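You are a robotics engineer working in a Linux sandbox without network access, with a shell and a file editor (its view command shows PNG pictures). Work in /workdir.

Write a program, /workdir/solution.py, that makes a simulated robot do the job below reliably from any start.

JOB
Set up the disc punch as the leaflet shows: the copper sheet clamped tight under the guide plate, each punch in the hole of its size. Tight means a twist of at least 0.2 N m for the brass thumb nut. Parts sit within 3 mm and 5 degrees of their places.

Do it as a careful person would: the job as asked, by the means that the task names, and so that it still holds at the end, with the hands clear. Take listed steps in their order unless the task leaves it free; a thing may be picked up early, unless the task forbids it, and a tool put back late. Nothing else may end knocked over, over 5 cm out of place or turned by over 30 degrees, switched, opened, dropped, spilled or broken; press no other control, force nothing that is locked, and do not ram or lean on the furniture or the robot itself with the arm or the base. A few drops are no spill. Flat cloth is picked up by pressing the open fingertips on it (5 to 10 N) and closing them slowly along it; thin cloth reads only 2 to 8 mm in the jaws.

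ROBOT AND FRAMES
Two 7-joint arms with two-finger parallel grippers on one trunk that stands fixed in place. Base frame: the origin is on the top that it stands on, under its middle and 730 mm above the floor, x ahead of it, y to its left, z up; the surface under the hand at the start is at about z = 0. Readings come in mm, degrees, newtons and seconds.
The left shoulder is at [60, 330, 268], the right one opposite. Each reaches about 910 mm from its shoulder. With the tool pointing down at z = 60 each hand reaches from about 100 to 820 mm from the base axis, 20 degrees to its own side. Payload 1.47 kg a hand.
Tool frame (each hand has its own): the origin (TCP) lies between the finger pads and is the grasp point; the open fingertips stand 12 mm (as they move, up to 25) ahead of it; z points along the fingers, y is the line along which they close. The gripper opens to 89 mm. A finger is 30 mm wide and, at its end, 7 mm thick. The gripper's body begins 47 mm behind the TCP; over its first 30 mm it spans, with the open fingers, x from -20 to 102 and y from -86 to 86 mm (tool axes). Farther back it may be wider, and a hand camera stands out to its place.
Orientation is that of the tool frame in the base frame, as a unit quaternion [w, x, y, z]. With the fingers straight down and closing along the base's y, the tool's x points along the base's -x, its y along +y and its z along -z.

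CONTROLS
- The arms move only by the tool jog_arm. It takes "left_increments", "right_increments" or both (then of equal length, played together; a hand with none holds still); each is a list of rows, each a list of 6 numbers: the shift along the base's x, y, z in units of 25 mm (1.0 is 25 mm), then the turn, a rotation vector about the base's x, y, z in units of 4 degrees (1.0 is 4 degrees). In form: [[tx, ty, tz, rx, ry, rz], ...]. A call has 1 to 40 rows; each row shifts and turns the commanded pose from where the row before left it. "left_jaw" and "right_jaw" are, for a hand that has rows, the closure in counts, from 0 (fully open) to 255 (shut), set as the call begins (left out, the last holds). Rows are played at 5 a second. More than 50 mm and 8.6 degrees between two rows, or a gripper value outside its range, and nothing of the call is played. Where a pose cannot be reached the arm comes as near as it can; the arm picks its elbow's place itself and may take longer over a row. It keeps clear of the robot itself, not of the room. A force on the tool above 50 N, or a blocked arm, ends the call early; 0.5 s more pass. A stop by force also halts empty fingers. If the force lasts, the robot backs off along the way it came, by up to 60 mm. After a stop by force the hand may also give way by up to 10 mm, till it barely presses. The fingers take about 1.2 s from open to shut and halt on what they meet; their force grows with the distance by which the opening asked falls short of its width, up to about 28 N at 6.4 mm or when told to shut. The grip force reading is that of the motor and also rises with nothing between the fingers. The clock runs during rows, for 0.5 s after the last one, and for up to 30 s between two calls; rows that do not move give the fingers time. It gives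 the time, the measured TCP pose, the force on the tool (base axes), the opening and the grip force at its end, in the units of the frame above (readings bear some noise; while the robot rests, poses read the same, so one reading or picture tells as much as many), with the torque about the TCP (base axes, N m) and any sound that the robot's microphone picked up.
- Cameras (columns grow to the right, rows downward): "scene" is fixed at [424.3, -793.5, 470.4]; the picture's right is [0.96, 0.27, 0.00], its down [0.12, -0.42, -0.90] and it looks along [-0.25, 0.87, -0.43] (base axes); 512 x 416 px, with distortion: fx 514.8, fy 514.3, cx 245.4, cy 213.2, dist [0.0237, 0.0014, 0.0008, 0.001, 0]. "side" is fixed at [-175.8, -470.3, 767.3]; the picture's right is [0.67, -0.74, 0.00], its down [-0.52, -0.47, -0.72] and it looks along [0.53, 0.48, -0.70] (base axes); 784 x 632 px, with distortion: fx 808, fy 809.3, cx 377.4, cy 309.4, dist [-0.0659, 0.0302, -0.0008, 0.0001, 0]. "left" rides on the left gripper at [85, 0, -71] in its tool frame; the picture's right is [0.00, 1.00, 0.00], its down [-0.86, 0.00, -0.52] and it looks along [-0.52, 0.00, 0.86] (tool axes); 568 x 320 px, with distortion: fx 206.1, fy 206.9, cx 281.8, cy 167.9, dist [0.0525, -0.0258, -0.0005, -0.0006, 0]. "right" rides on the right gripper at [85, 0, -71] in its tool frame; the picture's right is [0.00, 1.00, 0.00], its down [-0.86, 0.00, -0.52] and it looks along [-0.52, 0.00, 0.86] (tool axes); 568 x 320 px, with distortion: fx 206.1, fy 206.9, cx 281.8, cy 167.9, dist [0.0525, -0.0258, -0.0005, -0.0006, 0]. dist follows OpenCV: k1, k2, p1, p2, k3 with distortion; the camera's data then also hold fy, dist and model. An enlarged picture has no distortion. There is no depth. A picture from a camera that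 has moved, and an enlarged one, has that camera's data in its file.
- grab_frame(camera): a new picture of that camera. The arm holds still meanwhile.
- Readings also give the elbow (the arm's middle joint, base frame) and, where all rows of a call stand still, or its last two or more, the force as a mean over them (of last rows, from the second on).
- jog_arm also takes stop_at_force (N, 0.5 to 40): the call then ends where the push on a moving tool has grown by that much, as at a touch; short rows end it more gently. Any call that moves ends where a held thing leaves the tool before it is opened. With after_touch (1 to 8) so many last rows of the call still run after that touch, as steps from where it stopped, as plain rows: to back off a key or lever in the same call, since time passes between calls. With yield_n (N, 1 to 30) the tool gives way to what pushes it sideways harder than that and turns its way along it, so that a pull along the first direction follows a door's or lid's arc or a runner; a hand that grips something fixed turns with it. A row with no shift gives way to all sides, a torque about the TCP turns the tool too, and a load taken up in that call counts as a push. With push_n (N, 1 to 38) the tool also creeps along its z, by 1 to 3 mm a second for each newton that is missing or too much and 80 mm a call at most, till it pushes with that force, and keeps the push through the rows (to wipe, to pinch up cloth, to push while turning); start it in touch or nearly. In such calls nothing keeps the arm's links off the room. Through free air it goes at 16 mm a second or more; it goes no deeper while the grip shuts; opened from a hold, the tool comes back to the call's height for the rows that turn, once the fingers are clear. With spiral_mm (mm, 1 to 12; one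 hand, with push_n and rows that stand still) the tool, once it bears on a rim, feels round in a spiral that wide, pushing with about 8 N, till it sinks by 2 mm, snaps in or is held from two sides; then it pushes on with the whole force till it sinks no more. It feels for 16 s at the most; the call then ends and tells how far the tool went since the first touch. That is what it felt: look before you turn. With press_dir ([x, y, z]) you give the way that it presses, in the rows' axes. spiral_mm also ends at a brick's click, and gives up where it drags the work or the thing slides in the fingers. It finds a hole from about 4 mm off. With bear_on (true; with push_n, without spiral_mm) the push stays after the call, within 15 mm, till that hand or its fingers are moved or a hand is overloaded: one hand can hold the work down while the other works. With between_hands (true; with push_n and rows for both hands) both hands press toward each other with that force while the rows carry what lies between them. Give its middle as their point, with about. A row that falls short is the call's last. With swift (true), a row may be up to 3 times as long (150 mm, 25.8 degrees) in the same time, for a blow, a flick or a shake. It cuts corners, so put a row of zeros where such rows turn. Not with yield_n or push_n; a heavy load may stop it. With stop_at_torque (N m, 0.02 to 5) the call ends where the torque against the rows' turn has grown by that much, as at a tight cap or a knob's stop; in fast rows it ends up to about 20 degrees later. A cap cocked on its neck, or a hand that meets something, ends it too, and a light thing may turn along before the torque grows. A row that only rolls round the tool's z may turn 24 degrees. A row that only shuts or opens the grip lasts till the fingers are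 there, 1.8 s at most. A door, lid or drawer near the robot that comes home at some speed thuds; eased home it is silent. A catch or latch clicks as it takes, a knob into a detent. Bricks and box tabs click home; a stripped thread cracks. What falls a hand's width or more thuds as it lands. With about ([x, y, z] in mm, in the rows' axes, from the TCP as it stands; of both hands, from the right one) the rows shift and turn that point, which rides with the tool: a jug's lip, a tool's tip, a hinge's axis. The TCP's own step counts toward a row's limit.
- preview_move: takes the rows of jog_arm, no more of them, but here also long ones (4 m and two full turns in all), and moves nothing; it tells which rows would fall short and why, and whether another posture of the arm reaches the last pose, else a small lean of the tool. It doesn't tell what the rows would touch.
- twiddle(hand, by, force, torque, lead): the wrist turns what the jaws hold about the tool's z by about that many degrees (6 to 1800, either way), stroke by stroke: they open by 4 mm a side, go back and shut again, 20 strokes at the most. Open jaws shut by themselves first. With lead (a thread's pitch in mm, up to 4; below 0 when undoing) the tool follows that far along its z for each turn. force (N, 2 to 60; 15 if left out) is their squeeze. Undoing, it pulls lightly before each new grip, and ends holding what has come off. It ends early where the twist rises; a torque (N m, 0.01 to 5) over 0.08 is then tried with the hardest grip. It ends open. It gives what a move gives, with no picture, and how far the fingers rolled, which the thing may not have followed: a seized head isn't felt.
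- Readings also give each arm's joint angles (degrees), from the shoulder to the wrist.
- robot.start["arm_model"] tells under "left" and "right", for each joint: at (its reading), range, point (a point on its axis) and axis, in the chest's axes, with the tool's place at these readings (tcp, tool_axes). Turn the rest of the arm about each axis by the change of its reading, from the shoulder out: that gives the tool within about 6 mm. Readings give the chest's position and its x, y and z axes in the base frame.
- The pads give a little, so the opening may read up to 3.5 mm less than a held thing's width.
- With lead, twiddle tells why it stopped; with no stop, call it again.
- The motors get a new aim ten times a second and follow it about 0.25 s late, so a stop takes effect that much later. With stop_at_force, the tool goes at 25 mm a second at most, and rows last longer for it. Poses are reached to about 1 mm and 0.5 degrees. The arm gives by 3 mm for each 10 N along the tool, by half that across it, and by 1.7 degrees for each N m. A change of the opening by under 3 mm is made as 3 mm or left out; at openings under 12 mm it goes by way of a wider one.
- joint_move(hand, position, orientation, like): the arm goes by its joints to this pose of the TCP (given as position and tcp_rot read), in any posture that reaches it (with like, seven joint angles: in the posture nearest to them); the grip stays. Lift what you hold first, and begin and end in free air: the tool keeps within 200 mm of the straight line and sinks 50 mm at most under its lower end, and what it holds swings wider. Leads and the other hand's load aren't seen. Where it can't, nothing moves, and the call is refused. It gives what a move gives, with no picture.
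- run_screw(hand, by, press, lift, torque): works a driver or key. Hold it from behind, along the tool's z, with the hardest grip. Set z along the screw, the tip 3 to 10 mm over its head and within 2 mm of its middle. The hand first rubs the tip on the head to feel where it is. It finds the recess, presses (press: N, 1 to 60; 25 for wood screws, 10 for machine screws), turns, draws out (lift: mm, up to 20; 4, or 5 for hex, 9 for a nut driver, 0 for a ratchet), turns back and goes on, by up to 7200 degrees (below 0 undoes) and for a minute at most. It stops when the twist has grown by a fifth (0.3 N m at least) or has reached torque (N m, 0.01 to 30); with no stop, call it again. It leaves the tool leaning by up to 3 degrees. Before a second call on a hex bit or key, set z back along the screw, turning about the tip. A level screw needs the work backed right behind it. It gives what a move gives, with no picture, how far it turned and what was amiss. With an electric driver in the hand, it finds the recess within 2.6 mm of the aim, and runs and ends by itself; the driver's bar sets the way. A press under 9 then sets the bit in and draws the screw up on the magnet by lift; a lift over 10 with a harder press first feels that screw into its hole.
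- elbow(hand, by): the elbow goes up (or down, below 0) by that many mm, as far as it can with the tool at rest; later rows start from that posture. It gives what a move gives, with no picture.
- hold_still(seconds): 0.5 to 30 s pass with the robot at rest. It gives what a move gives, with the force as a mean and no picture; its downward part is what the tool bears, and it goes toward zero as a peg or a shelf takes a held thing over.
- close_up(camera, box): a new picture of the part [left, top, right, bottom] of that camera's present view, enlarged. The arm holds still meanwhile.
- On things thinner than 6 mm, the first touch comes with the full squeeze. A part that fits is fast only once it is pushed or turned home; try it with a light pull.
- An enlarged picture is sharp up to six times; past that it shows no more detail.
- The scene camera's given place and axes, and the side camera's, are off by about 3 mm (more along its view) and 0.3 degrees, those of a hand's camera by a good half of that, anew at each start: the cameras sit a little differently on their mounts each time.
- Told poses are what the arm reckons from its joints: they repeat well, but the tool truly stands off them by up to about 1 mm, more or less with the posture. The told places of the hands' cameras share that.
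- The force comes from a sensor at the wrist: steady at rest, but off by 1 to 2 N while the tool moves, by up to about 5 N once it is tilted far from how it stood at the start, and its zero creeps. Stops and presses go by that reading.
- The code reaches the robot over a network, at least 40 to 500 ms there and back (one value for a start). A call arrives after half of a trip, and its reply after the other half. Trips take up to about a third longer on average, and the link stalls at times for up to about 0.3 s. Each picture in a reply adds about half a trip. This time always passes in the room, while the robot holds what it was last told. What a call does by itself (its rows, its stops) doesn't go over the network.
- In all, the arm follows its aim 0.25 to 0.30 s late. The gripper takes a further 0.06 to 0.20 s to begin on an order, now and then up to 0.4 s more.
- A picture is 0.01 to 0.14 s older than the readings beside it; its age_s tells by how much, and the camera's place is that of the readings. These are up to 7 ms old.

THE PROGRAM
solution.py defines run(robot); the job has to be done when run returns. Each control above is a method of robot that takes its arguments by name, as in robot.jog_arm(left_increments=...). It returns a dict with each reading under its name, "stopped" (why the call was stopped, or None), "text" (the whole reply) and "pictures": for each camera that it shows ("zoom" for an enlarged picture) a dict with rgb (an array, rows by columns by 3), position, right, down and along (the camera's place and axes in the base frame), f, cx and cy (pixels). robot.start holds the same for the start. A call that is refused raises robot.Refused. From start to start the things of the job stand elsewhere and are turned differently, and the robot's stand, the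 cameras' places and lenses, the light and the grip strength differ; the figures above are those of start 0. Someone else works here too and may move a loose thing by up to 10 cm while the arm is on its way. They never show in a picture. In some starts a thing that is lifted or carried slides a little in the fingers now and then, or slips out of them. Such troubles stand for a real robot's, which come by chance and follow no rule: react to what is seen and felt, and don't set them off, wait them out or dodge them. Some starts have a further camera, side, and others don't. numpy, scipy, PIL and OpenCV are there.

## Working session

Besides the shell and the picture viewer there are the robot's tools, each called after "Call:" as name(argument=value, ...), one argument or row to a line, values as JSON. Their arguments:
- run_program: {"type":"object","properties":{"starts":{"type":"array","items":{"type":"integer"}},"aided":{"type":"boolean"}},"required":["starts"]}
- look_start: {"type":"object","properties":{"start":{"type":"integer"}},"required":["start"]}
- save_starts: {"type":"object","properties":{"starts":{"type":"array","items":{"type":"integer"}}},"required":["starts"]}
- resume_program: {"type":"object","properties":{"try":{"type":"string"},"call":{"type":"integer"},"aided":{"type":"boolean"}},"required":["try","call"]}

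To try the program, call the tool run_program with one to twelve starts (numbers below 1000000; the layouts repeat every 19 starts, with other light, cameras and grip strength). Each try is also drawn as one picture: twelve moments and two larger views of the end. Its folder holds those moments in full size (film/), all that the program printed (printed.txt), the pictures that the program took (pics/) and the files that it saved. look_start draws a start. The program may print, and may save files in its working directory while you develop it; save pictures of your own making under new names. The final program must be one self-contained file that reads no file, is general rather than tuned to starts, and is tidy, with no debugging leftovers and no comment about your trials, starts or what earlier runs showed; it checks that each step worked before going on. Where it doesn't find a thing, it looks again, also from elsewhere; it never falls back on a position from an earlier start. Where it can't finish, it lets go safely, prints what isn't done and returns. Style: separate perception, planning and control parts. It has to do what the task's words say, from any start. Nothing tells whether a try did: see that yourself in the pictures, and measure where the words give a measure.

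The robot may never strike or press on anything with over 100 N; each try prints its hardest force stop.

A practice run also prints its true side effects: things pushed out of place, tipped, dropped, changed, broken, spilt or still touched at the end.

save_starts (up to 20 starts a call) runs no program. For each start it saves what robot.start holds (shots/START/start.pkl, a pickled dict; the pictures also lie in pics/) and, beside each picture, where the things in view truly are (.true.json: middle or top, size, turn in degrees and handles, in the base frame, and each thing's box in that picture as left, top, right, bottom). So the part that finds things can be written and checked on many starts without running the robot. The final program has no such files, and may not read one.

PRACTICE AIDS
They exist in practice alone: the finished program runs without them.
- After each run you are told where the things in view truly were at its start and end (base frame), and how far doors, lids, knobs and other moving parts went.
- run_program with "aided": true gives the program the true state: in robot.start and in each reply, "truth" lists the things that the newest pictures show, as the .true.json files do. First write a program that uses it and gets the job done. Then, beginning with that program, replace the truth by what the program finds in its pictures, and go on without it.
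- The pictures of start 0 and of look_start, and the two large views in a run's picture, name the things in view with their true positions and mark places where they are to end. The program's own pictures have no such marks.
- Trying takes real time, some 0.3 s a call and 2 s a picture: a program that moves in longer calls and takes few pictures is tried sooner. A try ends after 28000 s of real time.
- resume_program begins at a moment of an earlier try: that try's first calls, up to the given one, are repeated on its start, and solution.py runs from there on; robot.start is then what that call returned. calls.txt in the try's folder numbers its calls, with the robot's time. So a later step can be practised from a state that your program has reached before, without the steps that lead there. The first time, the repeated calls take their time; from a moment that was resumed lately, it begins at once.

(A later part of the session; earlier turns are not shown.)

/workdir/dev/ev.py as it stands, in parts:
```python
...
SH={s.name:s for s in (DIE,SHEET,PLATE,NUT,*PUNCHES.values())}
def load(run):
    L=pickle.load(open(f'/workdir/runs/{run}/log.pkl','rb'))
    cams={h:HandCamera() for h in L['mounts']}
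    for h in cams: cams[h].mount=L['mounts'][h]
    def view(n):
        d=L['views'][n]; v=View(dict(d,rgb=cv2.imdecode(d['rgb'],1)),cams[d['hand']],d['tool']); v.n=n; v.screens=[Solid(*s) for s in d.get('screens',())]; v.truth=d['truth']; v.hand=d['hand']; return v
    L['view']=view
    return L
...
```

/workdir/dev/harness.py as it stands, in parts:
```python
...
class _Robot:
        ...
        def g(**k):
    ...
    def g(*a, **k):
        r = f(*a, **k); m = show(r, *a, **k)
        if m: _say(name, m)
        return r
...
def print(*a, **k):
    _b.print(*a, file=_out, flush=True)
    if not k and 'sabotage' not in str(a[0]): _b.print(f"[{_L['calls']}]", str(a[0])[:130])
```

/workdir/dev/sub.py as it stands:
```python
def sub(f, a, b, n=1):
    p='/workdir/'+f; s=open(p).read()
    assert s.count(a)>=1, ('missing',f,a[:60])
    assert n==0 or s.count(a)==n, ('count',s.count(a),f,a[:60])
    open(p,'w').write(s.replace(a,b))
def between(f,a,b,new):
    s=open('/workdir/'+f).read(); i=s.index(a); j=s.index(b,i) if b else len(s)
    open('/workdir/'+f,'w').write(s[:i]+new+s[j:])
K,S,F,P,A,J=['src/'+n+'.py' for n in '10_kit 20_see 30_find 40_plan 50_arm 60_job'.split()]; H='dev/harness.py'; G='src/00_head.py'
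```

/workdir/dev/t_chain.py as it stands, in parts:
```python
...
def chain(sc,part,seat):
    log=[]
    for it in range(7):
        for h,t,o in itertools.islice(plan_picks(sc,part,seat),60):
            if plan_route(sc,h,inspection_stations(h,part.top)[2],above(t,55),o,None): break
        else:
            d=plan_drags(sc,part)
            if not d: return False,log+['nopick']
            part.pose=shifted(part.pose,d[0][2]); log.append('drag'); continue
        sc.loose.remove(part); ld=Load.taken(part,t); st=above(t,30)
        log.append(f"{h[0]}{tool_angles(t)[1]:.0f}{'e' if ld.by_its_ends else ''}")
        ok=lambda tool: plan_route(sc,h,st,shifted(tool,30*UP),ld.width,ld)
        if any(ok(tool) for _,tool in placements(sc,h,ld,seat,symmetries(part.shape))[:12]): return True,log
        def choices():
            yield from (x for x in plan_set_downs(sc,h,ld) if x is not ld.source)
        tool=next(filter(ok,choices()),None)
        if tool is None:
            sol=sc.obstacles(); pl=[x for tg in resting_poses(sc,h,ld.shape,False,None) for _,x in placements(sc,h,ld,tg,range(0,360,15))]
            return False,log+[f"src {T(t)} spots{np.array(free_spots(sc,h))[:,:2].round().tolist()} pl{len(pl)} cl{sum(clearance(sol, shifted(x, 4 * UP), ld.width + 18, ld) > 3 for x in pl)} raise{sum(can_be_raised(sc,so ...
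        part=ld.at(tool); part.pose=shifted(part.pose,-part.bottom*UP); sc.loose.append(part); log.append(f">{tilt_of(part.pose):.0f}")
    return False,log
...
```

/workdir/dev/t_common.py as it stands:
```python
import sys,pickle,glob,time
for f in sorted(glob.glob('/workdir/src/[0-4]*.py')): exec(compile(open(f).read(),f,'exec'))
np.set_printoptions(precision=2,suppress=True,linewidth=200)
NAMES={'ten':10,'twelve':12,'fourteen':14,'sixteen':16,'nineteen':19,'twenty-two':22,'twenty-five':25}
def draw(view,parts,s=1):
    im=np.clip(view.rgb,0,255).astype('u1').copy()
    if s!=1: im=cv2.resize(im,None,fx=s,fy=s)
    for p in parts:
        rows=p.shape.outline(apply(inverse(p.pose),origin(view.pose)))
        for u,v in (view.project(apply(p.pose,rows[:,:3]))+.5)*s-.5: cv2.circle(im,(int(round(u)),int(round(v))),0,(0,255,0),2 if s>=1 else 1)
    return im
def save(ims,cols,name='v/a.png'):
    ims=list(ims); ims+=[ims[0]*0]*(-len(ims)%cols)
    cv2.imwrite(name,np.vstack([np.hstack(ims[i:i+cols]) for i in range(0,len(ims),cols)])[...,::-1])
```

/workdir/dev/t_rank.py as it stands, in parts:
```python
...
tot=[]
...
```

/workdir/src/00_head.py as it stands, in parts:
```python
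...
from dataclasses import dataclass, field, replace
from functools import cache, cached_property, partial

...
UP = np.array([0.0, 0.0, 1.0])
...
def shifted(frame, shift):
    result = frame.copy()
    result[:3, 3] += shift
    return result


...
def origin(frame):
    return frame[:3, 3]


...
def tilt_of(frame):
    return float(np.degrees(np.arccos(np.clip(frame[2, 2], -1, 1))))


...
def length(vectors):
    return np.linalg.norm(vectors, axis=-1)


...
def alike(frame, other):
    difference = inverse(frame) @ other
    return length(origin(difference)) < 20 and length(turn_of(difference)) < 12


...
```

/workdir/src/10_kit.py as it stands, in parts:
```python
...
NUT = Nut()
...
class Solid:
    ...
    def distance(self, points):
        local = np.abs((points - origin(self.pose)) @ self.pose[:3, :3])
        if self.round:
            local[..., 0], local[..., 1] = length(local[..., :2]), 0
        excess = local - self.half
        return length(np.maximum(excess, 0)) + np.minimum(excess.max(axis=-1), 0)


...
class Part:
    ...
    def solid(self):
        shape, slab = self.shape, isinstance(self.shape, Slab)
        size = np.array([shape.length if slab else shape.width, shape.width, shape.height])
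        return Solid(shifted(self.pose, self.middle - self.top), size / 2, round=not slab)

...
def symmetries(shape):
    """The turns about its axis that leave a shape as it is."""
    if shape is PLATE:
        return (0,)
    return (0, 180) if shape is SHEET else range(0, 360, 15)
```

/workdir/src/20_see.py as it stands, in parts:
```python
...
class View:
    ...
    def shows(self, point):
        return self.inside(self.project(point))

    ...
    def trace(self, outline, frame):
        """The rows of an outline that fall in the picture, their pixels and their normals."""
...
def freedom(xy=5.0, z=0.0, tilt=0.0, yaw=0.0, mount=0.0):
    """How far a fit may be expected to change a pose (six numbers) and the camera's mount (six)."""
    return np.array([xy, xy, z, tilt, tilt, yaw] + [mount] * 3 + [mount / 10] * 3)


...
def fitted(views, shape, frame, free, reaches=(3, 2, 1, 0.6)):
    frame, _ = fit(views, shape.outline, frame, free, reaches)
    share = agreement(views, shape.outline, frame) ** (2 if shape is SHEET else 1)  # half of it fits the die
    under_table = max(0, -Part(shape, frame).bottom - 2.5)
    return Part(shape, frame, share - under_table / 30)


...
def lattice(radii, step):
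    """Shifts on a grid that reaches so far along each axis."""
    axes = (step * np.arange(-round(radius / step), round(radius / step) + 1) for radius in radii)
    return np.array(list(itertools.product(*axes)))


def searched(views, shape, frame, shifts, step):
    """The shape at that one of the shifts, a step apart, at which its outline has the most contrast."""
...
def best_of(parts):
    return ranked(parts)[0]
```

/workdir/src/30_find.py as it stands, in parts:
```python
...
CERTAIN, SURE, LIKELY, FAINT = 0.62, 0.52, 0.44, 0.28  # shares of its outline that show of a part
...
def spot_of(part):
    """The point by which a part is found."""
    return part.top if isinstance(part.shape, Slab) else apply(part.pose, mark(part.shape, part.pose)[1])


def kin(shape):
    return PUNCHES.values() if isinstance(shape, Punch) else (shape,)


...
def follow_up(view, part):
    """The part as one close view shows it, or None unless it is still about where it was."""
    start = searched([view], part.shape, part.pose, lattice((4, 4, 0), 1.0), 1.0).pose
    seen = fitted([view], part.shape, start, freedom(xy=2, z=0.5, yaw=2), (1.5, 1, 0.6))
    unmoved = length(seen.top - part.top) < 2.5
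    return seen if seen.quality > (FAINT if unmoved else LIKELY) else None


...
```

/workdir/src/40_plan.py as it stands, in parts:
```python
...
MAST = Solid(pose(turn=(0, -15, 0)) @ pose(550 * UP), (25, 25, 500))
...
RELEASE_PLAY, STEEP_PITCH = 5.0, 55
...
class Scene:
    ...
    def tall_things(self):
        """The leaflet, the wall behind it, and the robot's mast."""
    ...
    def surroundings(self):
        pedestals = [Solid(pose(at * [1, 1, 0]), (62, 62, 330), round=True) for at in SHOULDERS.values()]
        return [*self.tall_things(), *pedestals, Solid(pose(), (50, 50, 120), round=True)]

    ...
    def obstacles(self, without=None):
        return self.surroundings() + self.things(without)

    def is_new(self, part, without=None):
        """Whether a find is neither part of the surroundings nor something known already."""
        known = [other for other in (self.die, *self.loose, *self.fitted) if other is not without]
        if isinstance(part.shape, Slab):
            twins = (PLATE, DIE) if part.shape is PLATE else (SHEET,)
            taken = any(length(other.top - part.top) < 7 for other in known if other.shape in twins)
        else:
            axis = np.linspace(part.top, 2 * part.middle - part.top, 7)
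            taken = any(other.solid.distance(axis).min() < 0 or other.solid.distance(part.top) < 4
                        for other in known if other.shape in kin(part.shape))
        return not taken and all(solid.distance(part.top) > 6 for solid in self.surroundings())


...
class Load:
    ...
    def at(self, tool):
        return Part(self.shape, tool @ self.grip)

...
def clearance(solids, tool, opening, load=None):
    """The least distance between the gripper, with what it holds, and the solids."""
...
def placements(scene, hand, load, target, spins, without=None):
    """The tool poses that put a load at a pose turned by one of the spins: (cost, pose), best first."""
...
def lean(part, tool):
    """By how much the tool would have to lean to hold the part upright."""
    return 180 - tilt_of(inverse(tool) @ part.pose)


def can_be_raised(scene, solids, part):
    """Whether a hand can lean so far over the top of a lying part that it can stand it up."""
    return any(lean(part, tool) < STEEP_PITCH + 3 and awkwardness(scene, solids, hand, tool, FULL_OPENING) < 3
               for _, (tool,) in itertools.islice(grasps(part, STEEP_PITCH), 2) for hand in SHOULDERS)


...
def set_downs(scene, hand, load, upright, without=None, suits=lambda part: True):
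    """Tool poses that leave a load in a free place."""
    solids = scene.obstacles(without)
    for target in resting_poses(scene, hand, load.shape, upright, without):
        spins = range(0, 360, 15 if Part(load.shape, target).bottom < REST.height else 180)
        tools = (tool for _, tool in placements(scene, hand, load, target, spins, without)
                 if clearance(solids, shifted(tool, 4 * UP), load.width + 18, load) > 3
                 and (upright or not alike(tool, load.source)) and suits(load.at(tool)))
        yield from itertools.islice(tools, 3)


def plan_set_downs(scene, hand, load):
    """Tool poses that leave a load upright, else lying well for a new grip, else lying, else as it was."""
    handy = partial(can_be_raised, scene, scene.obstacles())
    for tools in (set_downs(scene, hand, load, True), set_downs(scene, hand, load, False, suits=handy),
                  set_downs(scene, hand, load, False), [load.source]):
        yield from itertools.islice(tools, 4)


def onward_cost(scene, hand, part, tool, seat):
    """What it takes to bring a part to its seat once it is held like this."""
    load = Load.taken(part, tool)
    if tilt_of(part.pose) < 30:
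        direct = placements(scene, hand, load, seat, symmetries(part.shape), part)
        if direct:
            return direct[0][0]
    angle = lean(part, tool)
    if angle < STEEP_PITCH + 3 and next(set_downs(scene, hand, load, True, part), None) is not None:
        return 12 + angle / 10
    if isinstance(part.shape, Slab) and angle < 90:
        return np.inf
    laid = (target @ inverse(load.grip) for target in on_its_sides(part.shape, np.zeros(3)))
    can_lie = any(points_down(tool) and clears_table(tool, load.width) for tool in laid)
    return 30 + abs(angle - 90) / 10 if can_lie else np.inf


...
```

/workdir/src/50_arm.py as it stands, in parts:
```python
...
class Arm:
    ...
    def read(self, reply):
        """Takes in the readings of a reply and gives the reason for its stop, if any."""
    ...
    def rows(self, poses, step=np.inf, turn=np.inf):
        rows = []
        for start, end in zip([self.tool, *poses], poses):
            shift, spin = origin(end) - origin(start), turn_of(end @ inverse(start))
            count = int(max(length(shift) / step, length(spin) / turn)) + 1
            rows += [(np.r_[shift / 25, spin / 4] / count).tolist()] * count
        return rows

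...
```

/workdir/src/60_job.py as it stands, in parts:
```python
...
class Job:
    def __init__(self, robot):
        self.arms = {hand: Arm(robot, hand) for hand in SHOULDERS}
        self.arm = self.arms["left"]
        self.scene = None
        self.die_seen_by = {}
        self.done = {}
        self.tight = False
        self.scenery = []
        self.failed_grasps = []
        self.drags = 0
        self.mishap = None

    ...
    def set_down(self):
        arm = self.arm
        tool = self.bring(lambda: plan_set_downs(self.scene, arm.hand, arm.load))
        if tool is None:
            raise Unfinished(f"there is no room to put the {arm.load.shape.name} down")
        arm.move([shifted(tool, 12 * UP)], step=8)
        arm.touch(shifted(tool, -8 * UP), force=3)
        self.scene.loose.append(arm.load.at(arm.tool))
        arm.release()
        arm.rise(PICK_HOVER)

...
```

Call:
run_program(
  starts=[4,14,7,11],
  aided=true,
)

```text
start 4: the program ran to its end; ended at 2894 s after 1356 calls; force stops 0; side effects: none; picture: runs/045_start4/film.png
truly, at the start (base frame, mm): copper sheet middle [184.0, 202.0, 17.0], turned -122.0 degrees; guide plate middle [269.0, 150.0, 21.0], turned -122.0 degrees; ten millimetre punch middle [297.0, -272.0, 35.0], turned -80.0 degrees; twelve millimetre punch middle [310.0, -342.0, 35.0], turned -80.0 degrees; fourteen millimetre punch middle [304.0, -307.0, 35.0], turned -80.0 degrees; sixteen millimetre punch middle [173.0, 54.0, 30.0], turned -75.0 degrees; nineteen millimetre punch middle [400.0, -65.0, 30.0], turned -77.0 degrees; twenty-two millimetre punch middle [104.0, -28.0, 30.0], turned -32.0 degrees; twenty-five millimetre punch middle [197.0, -126.0, 30.0], turned 25.0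 degrees; brass thumb nut middle [134.0, -108.0, 9.0], turned -103.0 degrees; brass thumb nut middle [377.0, 81.0, 9.0], turned -116.0 degrees; punch leaflet middle [531.0, -32.0, 133.0], turned -91.0 degrees; punch stand middle [324.0, -285.0, 10.0], turned -80.0 degrees; plate rest middle [227.0, 176.0, 8.0], turned -122.0 degrees; blue barrel bead middle [325.0, 353.0, 9.0], turned -90.0 degrees; green round bead middle [263.0, 352.0, 8.0], turned -90.0 degrees
truly, at the end (base frame, mm): copper sheet middle [318.0, -49.0, 27.0], turned 90.0 degrees; guide plate middle [318.0, -48.0, 33.0], turned -90.0 degrees; ten millimetre punch middle [302.0, -8.0, 57.0], turned -169.0 degrees; twelve millimetre punch middle [302.0, -33.0, 57.0], turned 73.0 degrees; fourteen millimetre punch middle [302.0, -60.0, 57.0], turned -40.0 degrees; sixteen millimetre punch middle [302.0, -88.0, 57.0], turned -79.0 degrees; nineteen millimetre punch middle [330.0, -11.0, 57.0], turned 43.0 degrees; twenty-two millimetre punch middle [329.0, -46.0, 57.0], turned -99.0 degrees; twenty-five millimetre punch middle [329.0, -84.0, 57.0], turned 122.0 degrees; brass thumb nut middle [318.0, -114.0, 54.0], turned -33.0 degrees; brass thumb nut middle [318.0, 18.0, 54.0], turned -89.0 degrees; blue t-shirt middle [288.0, -548.0, 27.0], its own corners (two of the hem, then the upper outer ends) [[337.0, -493.0, 39.0], [338.0, -644.0, 6.0], [192.0, -563.0, 5.0], [320.0, -474.0, 31.0]], the middle of its top edge [333.0, -482.0, 6.0], 25% lying open; shirt tray middle [190.0, -556.0, 20.0], turned -90.0 degrees; gold end ball middle [190.0, 542.0, 7.0], turned -90.0 degrees; pendant bar middle [343.0, 688.0, 53.0], turned -90.0 degrees; gold end ball middle [194.0, 484.0, 7.0], turned -90.0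 degrees
[99] Setback: the copper sheet left the fingers.
[942] Setback: the 16 mm punch left the fingers.
[1352] The disc punch is set up.
[1356] cpu 358s

start 14: the program ran to its end; ended at 3309 s after 1601 calls; force stops 0; side effects: none; picture: runs/045_start14/film.png
truly, at the start (base frame, mm): copper sheet middle [307.0, 224.0, 17.0], turned -101.0 degrees; guide plate middle [406.0, 206.0, 21.0], turned -101.0 degrees; ten millimetre punch middle [370.0, -251.0, 35.0], turned -87.0 degrees; twelve millimetre punch middle [374.0, -323.0, 35.0], turned -87.0 degrees; fourteen millimetre punch middle [372.0, -287.0, 35.0], turned -87.0 degrees; sixteen millimetre punch middle [516.0, -260.0, 30.0], turned -34.0 degrees; nineteen millimetre punch middle [571.0, -226.0, 30.0], turned -73.0 degrees; twenty-two millimetre punch middle [185.0, -230.0, 30.0], turned 70.0 degrees; twenty-five millimetre punch middle [283.0, -189.0, 30.0], turned 135.0 degrees; brass thumb nut middle [294.0, 46.0, 9.0], turned 150.0 degrees; brass thumb nut middle [299.0, -328.0, 9.0], turned -55.0 degrees; punch leaflet middle [572.0, 42.0, 133.0], turned -89.0 degrees; punch stand middle [395.0, -268.0, 10.0], turned -87.0 degrees; blue t-shirt middle [388.0, -548.0, 27.0], its own corners (two of the hem, then the upper outer ends) [[437.0, -493.0, 39.0], [438.0, -644.0, 6.0], [292.0, -563.0, 5.0], [420.0, -474.0, 31.0]], the middle of its top edge [433.0, -482.0, 6.0], 25% lying open; plate rest middle [357.0, 215.0, 8.0], turned -101.0 degrees; shirt tray middle [290.0, -556.0, 20.0], turned -90.0 degrees
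truly, at the end (base frame, mm): copper sheet middle [418.0, -48.0, 27.0], turned -90.0 degrees; guide plate middle [418.0, -49.0, 33.0], turned -90.0 degrees; ten millimetre punch middle [370.0, -251.0, 35.0], turned -87.0 degrees; twelve millimetre punch middle [388.0, -157.0, 6.0], turned 69.0 degrees; fourteen millimetre punch middle [402.0, -60.0, 57.0], turned -34.0 degrees; sixteen millimetre punch middle [402.0, -89.0, 57.0], turned -2.0 degrees; nineteen millimetre punch middle [3.0, -85.0, 10.0], turned -178.0 degrees; twenty-two millimetre punch middle [430.0, -45.0, 57.0], turned 110.0 degrees; twenty-five millimetre punch middle [430.0, -84.0, 57.0], turned 178.0 degrees; brass thumb nut middle [418.0, 18.0, 54.0], turned 150.0 degrees; brass thumb nut middle [418.0, -114.0, 54.0], turned -49.0 degrees; punch stand middle [395.0, -268.0, 10.0], turned -87.0 degrees; purple t-shirt middle [197.0, -565.0, 24.0], its own corners (two of the hem, then the upper outer ends) [[152.0, -543.0, 5.0], [184.0, -547.0, 6.0], [135.0, -534.0, 7.0], [227.0, -619.0, 5.0]], the middle of its top edge [204.0, -496.0, 6.0], 28% lying open; shirt tray middle [290.0, -556.0, 20.0], turned -90.0 degrees; blue t-shirt middle [388.0, -548.0, 27.0], its own corners (two of the hem, then the upper outer ends) [[437.0, -493.0, 39.0], [438.0, -644.0, 6.0], [292.0, -563.0, 5.0], [420.0, -474.0, 31.0]], the middle of its top edge [433.0, -482.0, 6.0], 25% lying open; punch leaflet middle [572.0, 42.0, 133.0], turned -89.0 degrees
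[1000] GIVEUP the 19 mm punch can't be found
   return "fall short" not in self.robot.preview_move(**{f"{self.hand}_increments": rows})["text"]
                               ~~~~~~~~~~~~~~~~~~~~~~~^^^^^^^^^^^^^^^^^^^^^^^^^^^^^^^^^^^^^
  File "solution.py", line 2003, in g
    if _L['calls'] > _G.get('_MAX', 1500): raise RuntimeError('call cap')
                                           ^^^^^^^^^^^^^^^^^^^^^^^^^^^^^^
RuntimeError: call cap

[1601] cpu 693s

start 7: the program ran to its end; ended at 2780 s after 1381 calls; force stops 0; side effects: disc punch on the floor; picture: runs/045_start7/film.png
truly, at the start (base frame, mm): copper sheet middle [305.0, 189.0, 17.0], turned -117.0 degrees; guide plate middle [394.0, 143.0, 21.0], turned -117.0 degrees; ten millimetre punch middle [345.0, -246.0, 35.0], turned -96.0 degrees; twelve millimetre punch middle [337.0, -318.0, 35.0], turned -96.0 degrees; fourteen millimetre punch middle [341.0, -282.0, 35.0], turned -96.0 degrees; sixteen millimetre punch middle [312.0, -89.0, 30.0], turned 1.0 degrees; nineteen millimetre punch middle [466.0, -220.0, 30.0], turned 163.0 degrees; twenty-two millimetre punch middle [230.0, -227.0, 30.0], turned 151.0 degrees; twenty-five millimetre punch middle [252.0, -85.0, 30.0], turned -144.0 degrees; brass thumb nut middle [509.0, 190.0, 9.0], turned -81.0 degrees; brass thumb nut middle [250.0, -38.0, 9.0], turned -84.0 degrees; punch stand middle [367.0, -267.0, 10.0], turned -96.0 degrees; plate rest middle [350.0, 166.0, 8.0], turned -117.0 degrees; punch leaflet middle [613.0, -97.0, 133.0], turned -92.0 degrees; blue t-shirt middle [388.0, -548.0, 27.0], its own corners (two of the hem, then the upper outer ends) [[437.0, -493.0, 39.0], [438.0, -644.0, 6.0],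 [292.0, -563.0, 5.0], [420.0, -474.0, 31.0]], the middle of its top edge [433.0, -482.0, 6.0], 25% lying open; shirt tray middle [290.0, -556.0, 20.0], turned -90.0 degrees
truly, at the end (base frame, mm): copper sheet middle [418.0, -49.0, 27.0], turned -91.0 degrees; guide plate middle [418.0, -48.0, 33.0], turned -90.0 degrees; ten millimetre punch middle [402.0, -8.0, 57.0], turned -31.0 degrees; twelve millimetre punch middle [402.0, -33.0, 57.0], turned -9.0 degrees; fourteen millimetre punch middle [402.0, -60.0, 57.0], turned 149.0 degrees; sixteen millimetre punch middle [402.0, -89.0, 57.0], turned -27.0 degrees; nineteen millimetre punch middle [103.0, -20.0, -720.0], turned 122.0 degrees; twenty-two millimetre punch middle [429.0, -45.0, 57.0], turned -151.0 degrees; twenty-five millimetre punch middle [430.0, -84.0, 57.0], turned -106.0 degrees; brass thumb nut middle [418.0, -114.0, 54.0], turned 165.0 degrees; brass thumb nut middle [418.0, 18.0, 54.0], turned -52.0 degrees; purple t-shirt middle [197.0, -565.0, 24.0], its own corners (two of the hem, then the upper outer ends) [[152.0, -543.0, 5.0], [184.0, -547.0, 6.0], [135.0, -534.0, 7.0], [227.0, -619.0, 5.0]], the middle of its top edge [204.0, -496.0, 6.0], 28% lying open; shirt tray middle [290.0, -556.0, 20.0], turned -90.0 degrees; gold end ball middle [290.0, 542.0, 7.0], turned -90.0 degrees; blue t-shirt middle [388.0, -548.0, 27.0], its own corners (two of the hem, then the upper outer ends) [[437.0, -493.0, 39.0], [438.0, -644.0, 6.0], [292.0, -563.0, 5.0], [420.0, -474.0, 31.0]], the middle of its top edge [433.0, -482.0, 6.0], 25% lying open; gold end ball middle [294.0, 484.0, 7.0], turned -90.0 degrees
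[88] Setback: the copper sheet left the fingers.
[217] Setback: the copper sheet left the fingers.
[403] Setback: the thumb nut is no longer where it was.
[1112] GIVEUP the 19 mm punch can't be found
[1377] The disc punch is set up.
[1381] cpu 385s

start 11: the program ran to its end; ended at 3011 s after 1601 calls; force stops 0; side effects: none; picture: runs/045_start11/film.png
truly, at the start (base frame, mm): copper sheet middle [162.0, 174.0, 17.0], turned -82.0 degrees; guide plate middle [261.0, 188.0, 21.0], turned -82.0 degrees; ten millimetre punch middle [203.0, -285.0, 35.0], turned -85.0 degrees; twelve millimetre punch middle [209.0, -357.0, 35.0], turned -85.0 degrees; fourteen millimetre punch middle [206.0, -321.0, 35.0], turned -85.0 degrees; sixteen millimetre punch middle [344.0, -113.0, 30.0], turned -92.0 degrees; nineteen millimetre punch middle [161.0, -51.0, 30.0], turned -96.0 degrees; twenty-two millimetre punch middle [143.0, -276.0, 30.0], turned -152.0 degrees; twenty-five millimetre punch middle [204.0, -167.0, 30.0], turned -25.0 degrees; brass thumb nut middle [83.0, -131.0, 9.0], turned 167.0 degrees; brass thumb nut middle [346.0, -336.0, 9.0], turned -13.0 degrees; punch leaflet middle [482.0, -48.0, 133.0], turned -90.0 degrees; blue t-shirt middle [238.0, -548.0, 27.0], its own corners (two of the hem, then the upper outer ends) [[286.0, -493.0, 39.0], [288.0, -644.0, 6.0], [142.0, -563.0, 5.0], [269.0, -474.0, 31.0]], the middle of its top edge [283.0, -482.0, 6.0], 25% lying open; shirt tray middle [140.0, -556.0, 20.0], turned -90.0 degrees; plate rest middle [211.0, 181.0, 8.0], turned -82.0 degrees; punch stand middle [228.0, -301.0, 10.0], turned -85.0 degrees
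truly, at the end (base frame, mm): copper sheet middle [267.0, -47.0, 27.0], turned -90.0 degrees; guide plate middle [268.0, -48.0, 33.0], turned -90.0 degrees; ten millimetre punch middle [203.0, -285.0, 35.0], turned -85.0 degrees; twelve millimetre punch middle [209.0, -357.0, 35.0], turned -95.0 degrees; fourteen millimetre punch middle [252.0, -61.0, 57.0], turned -14.0 degrees; sixteen millimetre punch middle [252.0, -89.0, 57.0], turned 175.0 degrees; nineteen millimetre punch middle [279.0, -10.0, 57.0], turned 158.0 degrees; twenty-two millimetre punch middle [279.0, -45.0, 57.0], turned -96.0 degrees; twenty-five millimetre punch middle [279.0, -84.0, 57.0], turned 2.0 degrees; brass thumb nut middle [268.0, -114.0, 54.0], turned 120.0 degrees; brass thumb nut middle [268.0, 17.0, 54.0], turned 47.0 degrees; punch leaflet middle [482.0, -48.0, 133.0], turned -90.0 degrees; blue t-shirt middle [238.0, -548.0, 27.0], its own corners (two of the hem, then the upper outer ends) [[286.0, -493.0, 39.0], [288.0, -644.0, 6.0], [142.0, -563.0, 5.0], [269.0, -474.0, 31.0]], the middle of its top edge [283.0, -482.0, 6.0], 25% lying open; shirt tray middle [140.0, -556.0, 20.0], turned -90.0 degrees; plate rest middle [211.0, 181.0, 8.0], turned -82.0 degrees; purple t-shirt middle [46.0, -565.0, 24.0], its own corners (two of the hem, then the upper outer ends) [[2.0, -543.0, 5.0], [34.0, -547.0, 6.0], [-16.0, -534.0, 7.0], [77.0, -619.0, 5.0]], the middle of its top edge [54.0, -496.0, 6.0], 28% lying open
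[748] Setback: no grip on the thumb nut lets it be put in its place.
[1314] Setback: the 14 mm punch is no longer where it was.
[1452] Setback: the 14 mm punch is no longer where it was.
^^^^^^^
  File "solution.py", line 1467, in view
    picture = self.robot.close_up(camera=self.hand, box=box)["pictures"]["zoom"]
              ~~~~~~~~~~~~~~~~~~~^^^^^^^^^^^^^^^^^^^^^^^^^^^
  File "solution.py", line 2003, in g
    if _L['calls'] > _G.get('_MAX', 1500): raise RuntimeError('call cap')
                                           ^^^^^^^^^^^^^^^^^^^^^^^^^^^^^^
RuntimeError: call cap

[1601] cpu 428s
```

```bash
cd /workdir && t(){ grep -E "SABO|INSTALL|identify|grip |set_down|drag|Setback|FAILED|follow_up.*NONE" runs/$1/trace.txt | awk -F'[][|]' -v a=$2 -v b=$3 '$2>=a && $2<=b' | sed -e 's/ err\[.*\] tt/ tt/' -e 's/yaw[-0-9.]* //' -e 's/|[0-9]*\]/]/' -e 's/  */ /g' | cut -c1-125; }; t 045_start14 720 1010; echo; t 045_start14 1380 1610
```

```text
[744] identify #75 [ 5. -60. 20.] -> 19 mm punch [ 0.5 -55.4 9.5] tilt90.0 q0.69 ttilt90
[753] identify #76 [ 42.5 -55. 95. ] -> None 
[762] identify #77 [ 65. 17.5 105. ] -> None 
[771] identify #78 [ 392.5 -127.5 55. ] -> 10 mm punch [383.4 -84. 18.8] tilt100.3 q0.57 ttilt0
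[780] identify #79 [-57.5 -27.5 10. ] -> None 
[789] identify #80 [ 402.5 -135. 30. ] -> None 
[847] identify #82 [100. -30. 105.] -> None 
[856] identify #83 [ 77.5 -75. 90. ] -> None 
[865] identify #84 [ 75. -15. 55.] -> None 
[874] identify #85 [ 147.5 -320. 10. ] -> None 
[884] identify #86 [ -62.5 -387.5 0. ] -> None 
[894] identify #87 [ 90. -72.5 105. ] -> None 
[951] identify #89 [ 82.5 -25. 105. ] -> None 
[960] identify #90 [ 390. -112.5 75. ] -> None 
[969] identify #91 [417.5 -80. 105. ] -> None 
[982] identify #92 [-180. -387.5 -10. ] -> None 
[991] identify #93 [ 547.5 -390. 5. ] -> None 
[1000] identify #94 [-105. -20. 105.] -> None 
[1002] INSTALL 16 mm punch

[1388] identify #136 [412.5 -15. 105. ] -> 19 mm punch [426.5 -31.6 93.2] tilt38.8 q0.46 ttilt90
[1397] identify #137 [ 500. -112.5 95. ] -> 10 mm punch [501.3 -60. 88.8] tilt87.9 q0.45 ttilt0
[1406] identify #138 [ 500. -112.5 95. ] -> None 
[1415] identify #139 [500. -97.5 95. ] -> None 
[1424] identify #140 [497.5 -7.5 105. ] -> None 
[1433] identify #141 [507.5 -40. 55. ] -> None 
[1442] identify #142 [510. 20. 70.] -> None 
[1452] identify #143 [ 445. -417.5 20. ] -> None 
[1462] INSTALL 12 mm punch
[1520] identify #153 [495. -77.5 100. ] -> None 
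[1529] identify #154 [ 372.5 -142.5 65. ] -> None 
[1538] identify #155 [ 387.5 -142.5 45. ] -> None 
[1547] identify #156 [390. -30. 105.] -> None 
[1556] identify #157 [460. -35. 105.] -> None 
[1565] identify #158 [462.5 -70. 105. ] -> 16 mm punch [509.5 -64.4 47.8] tilt89.5 q0.45 ttilt0
[1574] identify #159 [ 402.5 -135. 105. ] -> None 
[1583] identify #160 [390. -52.5 60. ] -> None 
[1592] identify #161 [ 427.5 -132.5 80. ] -> None 
[1601] identify #162 [ 502.5 -122.5 90. ] -> None 
```

```bash
cd /workdir && cat > dev/tt.sh <<'E'
grep -E "${4:-SABO|INSTALL|identify|grip |set_down|drag|Setback|FAILED|follow_up.*NONE}" /workdir/runs/$1/trace.txt | awk -F'[][|]' -v a=$2 -v b=$3 '$2>=a && $2<=b' | sed -e 's/ err\[.*\] tt/ tt/' -e 's/yaw[-0-9.]* //' -e 's/|[0-9]*\]/]/' -e 's/  */ /g' | cut -c1-${5:-125}
E
sh dev/tt.sh 045_start11 330 900 "SABO|INSTALL|grip |set_down|drag|FAILED|lower_into"; echo; sh dev/tt.sh 045_start11 1190 1610
```

```text
[430] grip True right thumb nut [ 75.5 -96.5 30.7] h-180 p-35 w25.3 f28.1
[433] SABOTAGE thumb nut route 21/32 [ 295. -191.1 107.9] h-99 p29
[481] INSTALL thumb nut
[505] grip False right thumb nut [ 298.7 -179. 34.5] h110 p-35 w30.8 f0.1
[505] take_hold FAILED right [ 296.7 -177.3 31.7] h110 p-35 at [ 298.7 -179. 34.5] h110 p-35
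[513] grip True right thumb nut [ 302.3 -174.7 31.8] h125 p-35 w25.3 f28.1
[521] set_down thumb nut [ 328. -268.4 14.1] tilt90.0 q0.00
[540] grip True right thumb nut [ 331.2 -273. 28.6] h120 p-0 w24.9 f27.4
[551] set_down thumb nut [147.9 31.6 13.2] tilt89.9 q0.00
[570] grip True right thumb nut [149.6 35.4 28.7] h-105 p0 w24.9 f28.0
[578] set_down thumb nut [147.2 31.9 13.9] tilt89.9 q0.00
[597] grip True right thumb nut [147.1 35.3 29.6] h-90 p0 w24.9 f27.8
[605] set_down thumb nut [147.8 31.9 13.1] tilt90.2 q0.00
[624] grip True right thumb nut [148.5 38. 29.4] h-106 p0 w24.9 f27.7
[632] set_down thumb nut [148.8 31.5 13.6] tilt90.0 q0.00
[651] grip True right thumb nut [149.3 34.6 28.9] h-89 p-0 w24.9 f27.6
[662] set_down thumb nut [148.9 31.3 13.6] tilt89.9 q0.00
[681] grip True right thumb nut [150.6 36. 29.3] h-105 p0 w24.9 f28.4
[689] set_down thumb nut [148.8 31.6 13.4] tilt90.1 q0.00
[707] grip True right thumb nut [149.4 35. 29.3] h-90 p0 w24.9 f28.1
[718] set_down thumb nut [147.6 31.9 13.7] tilt89.9 q0.00
[737] grip True right thumb nut [148.1 34.4 29.6] h-106 p-0 w25.3 f28.1
[748] set_down thumb nut [148.1 31.9 13.8] tilt90.0 q0.00
[815] INSTALL thumb nut
[839] grip True right thumb nut [148.6 35.6 28.7] h-89 p-0 w24.9 f27.7
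[850] set_down thumb nut [148.3 51.9 13.8] tilt90.0 q0.00
[874] grip True left thumb nut [153.6 63.5 30.4] h-119 p-35 w25.3 f28.0
[882] lower_into_seat True [ 250.8 -109.8 74.6] h165 p55 off[ 0. -0. 1.3]
[886] INSTALL 25 mm punch

[1226] identify #119 [380. -70. 15.] -> 16 mm punch [378.3 -62.8 8. ] tilt90.0 q0.69 ttilt90
[1236] INSTALL 16 mm punch
[1245] identify #128 [378.3 -62.8 8. ] -> 16 mm punch [378.1 -62.9 8. ] tilt90.0 q0.69 ttilt90
[1255] grip True right 16 mm punch [363.4 -93.6 28.3] h179 p15 w60.0 f27.5
[1262] set_down 16 mm punch [147.5 32.2 9. ] tilt90.0 q0.00
[1271] identify #130 [147.5 32.2 9. ] -> 16 mm punch [147. 33. 8.] tilt90.0 q0.72 ttilt90
[1284] grip True left 16 mm punch [155.5 23.5 29.9] h-45 p-35 w15.6 f27.6
[1296] INSTALL 14 mm punch
[1310] identify #135 [ 206. -319.7 62.9] -> 14 mm punch [ 206.4 -319.7 63.3] tilt0.0 q0.78 ttilt0
[1314] follow_up #136 NONE experr[ 0.4 1.3 -1.7] ttilt0
[1363] INSTALL 14 mm punch
[1376] identify #146 [ 206.3 -319.5 63.3] -> 14 mm punch [ 206.2 -319.7 63.1] tilt0.0 q0.78 ttilt0
[1386] grip True right 14 mm punch [ 204.4 -304.8 59.9] h-86 p-35 w14.1 f28.0
[1387] SABOTAGE 14 mm punch lift [ 203.9 -304.7 90.2] h-86 p-35
[1435] INSTALL 14 mm punch
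[1448] identify #157 [ 205.2 -319.2 63.3] -> 14 mm punch [ 205.7 -319.5 62.9] tilt0.0 q0.80 ttilt0
[1452] follow_up #158 NONE experr[ 0.7 1.5 -2.1] ttilt0
[1501] INSTALL 14 mm punch
[1514] identify #168 [ 205.4 -319.3 63. ] -> 14 mm punch [ 205.7 -319.5 63.4] tilt0.0 q0.78 ttilt0
[1522] grip True right 14 mm punch [ 203.9 -303.8 61. ] h-86 p-35 w14.1 f28.2
[1538] INSTALL 12 mm punch
[1547] identify #174 [ 209.3 -354.9 64. ] -> 12 mm punch [ 208.8 -355.6 63. ] tilt0.0 q0.82 ttilt0
[1557] grip True right 12 mm punch [ 222. -359.1 60.5] h170 p-25 w12.0 f27.9
[1558] SABOTAGE 12 mm punch lift [ 222.1 -358.9 90.9] h170 p-25
```

```bash
cd /workdir && sh dev/tt.sh 045_start11 1296 1530 "follow_up|preview" 150; python dev/ev.py 045_start11 0.9 3 136 158 147; cat dev/t_rank.py
```

```text
[1314] follow_up #136 NONE experr[ 0.4 1.3 -1.7] ttilt0
[1380] follow_up #147 d[-0.2 -3.5 -0. ] q0.67 ttilt0
[1452] follow_up #158 NONE experr[ 0.7 1.5 -2.1] ttilt0
[1518] follow_up #169 d[-0.3 -3. 0. ] q0.71 ttilt0
136 follow [319] 14 mm punch None
158 follow [355] 14 mm punch None
147 follow [337] 14 mm punch 0.67
"""t_rank.py RUN...: rank of the true fallen part among the suspects of each logged survey"""
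exec(open('/workdir/dev/t_fall.py').read().split("\nif __name__")[0])
import re
for f in ('50_arm','60_job'): exec(open(f'/workdir/src/{f}.py').read())
h=open('/workdir/dev/harness.py').read(); exec(h[h.index('def _restore'):h.index('_install =')])
class FA:
    def __init__(s,h): s.hand=h; s.camera=HandCamera()
tot=[]
for run in sys.argv[1:]:
    L=load(run); tr=open(f'/workdir/runs/{run}/trace.txt').read()
    sab=[(int(m[1]),np.array(m[2].split(),float)) for m in re.finditer(r'\[(\d+)\|\d+\] (?:SABOTAGE|lower_into_seat) [^\[]*\[([^\]]*)\]',tr)]
    scenery=None; _ln=''
    for e,(kind,ns,name,frame,res) in enumerate(L['events']):
        if kind!='survey': continue
        call=L['views'][ns[0]]['call']; ks=[k for k in L['snaps'] if k<call]
        j=Job.__new__(Job); j.arms={h:FA(h) for h in SHOULDERS}; j.die_seen_by={}
        _restore(j,L['snaps'][max(ks) if ks else min(L['snaps'])]); vs=[L['view'](n) for n in ns]
        j.scenery=list(scenery or []); j.mishap=([p for c,p in sab if c<call] or [j.scene.die.top])[-1]
        j.inspect=lambda *a,**k: None
        j.count_parts(vs)
        if scenery is None: scenery=j.scenery; continue
        j.scenery=list(scenery)
        for shape in j.missing():
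            ts=[t for t in truths(vs) if tshape(t)==shape and not any(length(p.middle-t['centre'])<9 for p in j.scene.loose+j.scene.fitted)]
            if not ts: continue
            t=ts[0]; gs=list(filter(j.scene.is_new,j.suspects(vs,shape)))
            r=[i for i,g in enumerate(gs) if length(g.top-t['centre'])<(20 if shape is NUT else 38)]
            tot.append(r[0] if r else 99)
            _ln+=f" #{e}:{shape.name[:2]},t{t.get('tilt',0)}={r[:2]}/{len(gs)}"
    print(run,_ln)
print(sorted(tot))
```

View /workdir/v/a.png

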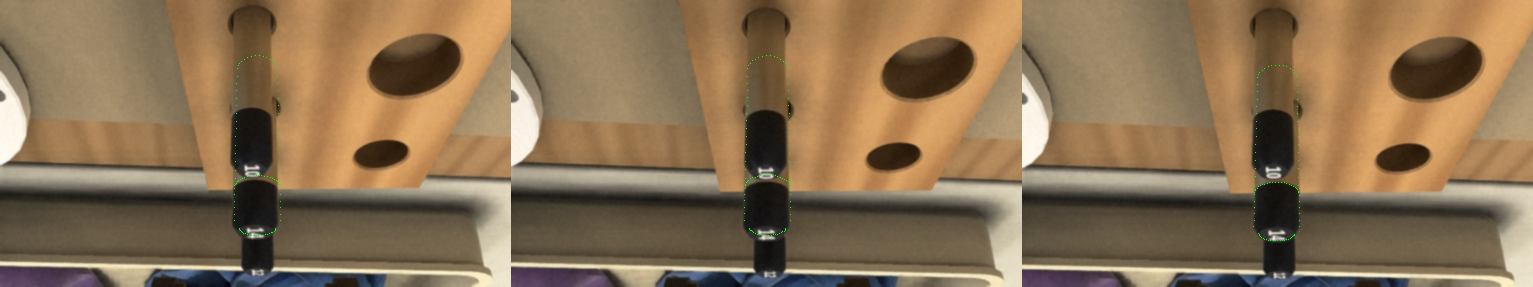

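```bash
cd /workdir && sed -n 1,12p dev/t_fall.py; cat > dev/t_follow.py <<'E'
exec(open('/workdir/dev/t_fall.py').read().split("\nif __name__")[0])
def f2(view, part):
    free=freedom(xy=2, z=1, yaw=2)
    start = searched([view], part.shape, part.pose, lattice((4, 4, 0), 1.0), 1.0).pose
    seen = best_of([fitted([view], part.shape, start, free, (1.5, 1, 0.6)), fitted([view], part.shape, part.pose, free)])
    unmoved = length(seen.top - part.top) < 3
    return seen if seen.quality > (FAINT if unmoved else LIKELY) else None
R=[]
for run in sys.argv[1:]:
    run=run.split('/')[-1]
    try: L=load(run)
    except Exception: continue
    for e,(kind,ns,name,frame,res) in enumerate(L['events']):
        if kind!='follow': continue
        v=L['view'](ns[0]); g=Part(SH[name],frame)
        if not v.truth: continue
        ts=[t for t in v.truth if 'centre' in t and length(g.middle-t['centre'])<6]
        out=[]
        for f in (follow_up,f2):
            p=f(v,g); out+=[length((p.middle-ts[0]['centre'])[:2]) if p and ts else np.nan, p.quality if p else 0]
        R.append([bool(ts)]+out)
        if (bool(ts)!=(out[1]>0)) or (bool(ts)!=(out[3]>0)) or max(out[0],out[2])>2.2: print(run,e,name,bool(ts),np.round(out,2))
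R=np.array(R); T=R[R[:,0]>0]; print(len(R),len(T),np.nanmean(T,0),np.nanpercentile(T,95,0))
E
python dev/t_follow.py runs/045_* runs/044_* runs/03[3-6]_*
```

```text
"""t_fall.py RUN...: lists identify events that were not plain (logged results)"""
exec(open('/workdir/dev/ev.py').read().split("if __name__")[0])
NAMES={10:'ten m',12:'twelve',14:'fourteen',16:'sixteen',19:'nineteen',22:'twenty-two',25:'twenty-five'}
def tshape(t):
    for k,n in NAMES.items():
        if n in t['name']: return PUNCHES[k]
    for s in (SHEET,PLATE,NUT):
        if s.name in t['name']: return s
def truths(vs):
    out={}
    for v in vs:
        for t in v.truth or []:
045_start11 36 thumb nut True [2.3  0.62 2.35 0.62]
045_start11 136 14 mm punch True [ nan 0.   0.67 0.72]
045_start11 158 14 mm punch True [ nan 0.   1.06 0.64]
045_start11 175 12 mm punch True [2.78 0.85 1.62 0.95]
045_start4 98 16 mm punch True [1.95 0.79 2.22 0.79]
044_start14 28 thumb nut False [ nan 0.6   nan 0.62]
044_start14 37 thumb nut False [ nan 0.78  nan 0.79]
034_start22 41 copper sheet False [ nan 0.    nan 0.29]
255 246 [1.   0.7  0.75 0.73 0.77] [1.   1.44 0.95 1.51 0.95]
```

```bash
cd /workdir && cat > /tmp/e6.py <<'E'
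exec(open('/workdir/dev/sub.py').read())
sub(F,'''    seen = fitted([view], part.shape, start, freedom(xy=2, z=0.5, yaw=2), (1.5, 1, 0.6))
''','''    free = freedom(xy=2, z=1, yaw=2)
    seen = best_of([fitted([view], part.shape, start, free, (1.5, 1, 0.6)),
                    fitted([view], part.shape, part.pose, free)])
''')
sub(P,'all(solid.distance(part.top) > 6 for solid in self.surroundings())','all(solid.distance(spot_of(part)) > 3 for solid in self.surroundings())')
sub(P,'''    if tilt_of(part.pose) < 30:
        direct = placements(scene, hand, load, seat, symmetries(part.shape), part)
        if direct:
            return direct[0][0]
    angle = lean(part, tool)
    if angle < STEEP_PITCH + 3 and next(set_downs(scene, hand, load, True, part), None) is not None:
        return 12 + angle / 10
''','''    angle = lean(part, tool)
    if angle < STEEP_PITCH + 3:
        direct = placements(scene, hand, load, seat, symmetries(part.shape), part)
        if direct and tilt_of(part.pose) < 30:
            return direct[0][0]
        if direct or next(set_downs(scene, hand, load, True, part), None) is not None:
            return 12 + angle / 10
''')
sub(P,'''                 if clearance(solids, shifted(tool, 4 * UP), load.width + 18, load) > 3
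                 and (upright or not alike(tool, load.source)) and suits(load.at(tool)))''','''                 if clearance(solids, shifted(tool, 4 * UP), load.width + 18, load) > 3
                 and suits(load.at(tool)))''')
between(P,'def plan_set_downs(','def onward_cost(','''def plan_set_downs(scene, hand, load, tried):
    """Tool poses that leave a load upright, else lying on a spot not yet tried, else where it came from."""
    def fresh(part):
        return all(length(part.top - spot) > 40 for spot in tried)

    def handy(part):
        return fresh(part) and can_be_raised(scene, part)

    lying_down = (set_downs(scene, hand, load, False, suits=suits) for suits in (handy, fresh))
    for tools in (set_downs(scene, hand, load, True), *lying_down, [load.source]):
        yield from itertools.islice(tools, 4)


''')
sub(P,'''def can_be_raised(scene, solids, part):
    """Whether a hand can lean so far over the top of a lying part that it can stand it up."""
''','''def can_be_raised(scene, part):
    """Whether a hand can lean so far over the top of a lying part that it can stand it up."""
    solids = scene.obstacles()
''')
sub(G,'import cache, cached_property, partial','import cache, cached_property')
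sub(J,'plan_set_downs(self.scene, arm.hand, arm.load))','plan_set_downs(self.scene, arm.hand, arm.load, self.spots_tried[-3:]))')
sub(J,'''        self.scene.loose.append(arm.load.at(arm.tool))
''','''        self.scene.loose.append(arm.load.at(arm.tool))
        self.spots_tried.append(self.scene.loose[-1].top)
''')
sub(J,'''        self.failed_grasps = []
''','''        self.failed_grasps = []
        self.spots_tried = []
''')
s=open('/workdir/dev/t_chain.py').read()
s=s.replace("plan_set_downs(sc,h,ld)","plan_set_downs(sc,h,ld,tried[-3:])").replace("    log=[]\n","    log=[]; tried=[]\n").replace('sc.loose.append(part); log.append(f">','sc.loose.append(part); tried.append(part.top); log.append(f">').replace("can_be_raised(sc,sol,","can_be_raised(sc,")
open('/workdir/dev/t_chain.py','w').write(s)
E
python /tmp/e6.py; grep -l SABOTAGE runs/*/trace.txt | cut -d/ -f2 | tr '\n' ' '
cat > dev/t_rank2.py <<'E'
"""collects the suspects of logged surveys with features, for tuning their order"""
src=open('/workdir/dev/t_rank.py').read()
src=src.replace("            tot.append(r[0] if r else 99)\n","""            tot.append(r[0] if r else 99)
            if not isinstance(shape,Slab):
                sol=j.scene.obstacles(); rows=[]
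                dark=[MAST,j.scene.tall_things()[0]]+[p.solid for p in j.scene.loose+j.scene.fitted if p.shape in kin(shape)]
                for g in gs:
                    s=spot_of(g); eyes=[origin(v.pose) for v in vs if v.shows(s)]
                    rays=[np.linspace(ey,ey+(s-ey)*ey[2]/(ey[2]-s[2]),100) for ey in eyes]
                    rows.append(dict(s=s,q=g.quality,flip=tilt_of(g.pose)>90,old=any(length((s-o)*[1,1,.4])<12 for o in j.scenery),gap=min(x.distance(s) for x in sol),far=length(s-j.mishap),
                        mast=np.mean([MAST.distance(r_).min()<0 for r_ in rays] or 1),known=np.mean([min(d.distance(r_).min() for d in dark)<2 for r_ in rays] or 1),n=len(eyes),
                        true=length(s-t['centre'])<(20 if shape is NUT else 38)))
                OUT.append((run,e,shape.name,t['centre'],rows))
""").replace("    print(run,_ln)\n","")
OUT=[]; name_=sys.argv.pop(1) if 0 else None
exec(src)
pickle.dump(OUT,open(f'/tmp/rank_{sys.argv[1]}.pkl','wb'))
E
R=$(grep -l "SABOTAGE.*\(nut\|punch\)" runs/*/trace.txt | cut -d/ -f2 | tail -16); A=$(echo "$R" | head -8); B=$(echo "$R" | tail -8)
timeout 570 python dev/t_rank2.py $A > /tmp/ra.txt 2>&1 & timeout 570 python dev/t_rank2.py $B > /tmp/rb.txt 2>&1; wait; echo; tail -n3 /tmp/ra.txt /tmp/rb.txt
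```

```text
025_start0 025_start10 025_start13 025_start18 025_start2 025_start4 034_start20 034_start22 034_start24 034_start26 034_start27 034_start30 034_start33 034_start35 044_start10 044_start14 044_start16 044_start4 045_start11 045_start14 045_start4 045_start7 
==> /tmp/ra.txt <==

==> /tmp/rb.txt <==
```

```bash
cd /workdir; pgrep -af "t_rank|t_chain"; ls -la /tmp/rank_* /tmp/ra.txt /tmp/rb.txt 2>&1; grep -c "spots_tried" src/60_job.py; grep -n "def plan_set_downs" src/40_plan.py; sh dev/build.sh && python dev/lint.py
```

```text
ls: cannot access '/tmp/rank_*': No such file or directory
-rw-r--r-- 1 agent agent 0 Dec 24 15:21 /tmp/ra.txt
-rw-r--r-- 1 agent agent 0 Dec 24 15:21 /tmp/rb.txt
3
403:def plan_set_downs(scene, hand, load, tried):
1991 solution.py
undefined self in top
1992 lines; 1 over 110; longest 111
```

```bash
cd /workdir && export OMP_NUM_THREADS=1 OPENBLAS_NUM_THREADS=1 && printf '%s\n' 045_start14 045_start11 045_start4 044_start14 044_start10 044_start16 044_start4 034_start20 034_start24 034_start26 025_start0 025_start2 025_start13 025_start18 | xargs -P2 -I{} sh -c 'python dev/t_rank2.py {} 2>&1 | tail -n1 | sed "s/^/{} /"'
```

```text
045_start11 [0, 0, 0, 0, 0]
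045_start14 [0, 0, 0, 0, 0, 0, 1, 22, 27]
045_start4 [0, 0, 0, 0]
044_start10 [0, 0, 3]
044_start14 [0, 0, 0, 0, 0, 0, 1, 3]
044_start16 [0, 0]
034_start20 []
044_start4 [0, 0, 0, 0, 0, 99, 99, 99]
034_start26 [0, 3, 3, 3, 3, 3, 3, 3, 3, 3, 3, 3, 3, 3, 3, 3, 3]
Still running in the background as job /tmp/bash_jobs.1000/84140251562d (pid 10075).
```

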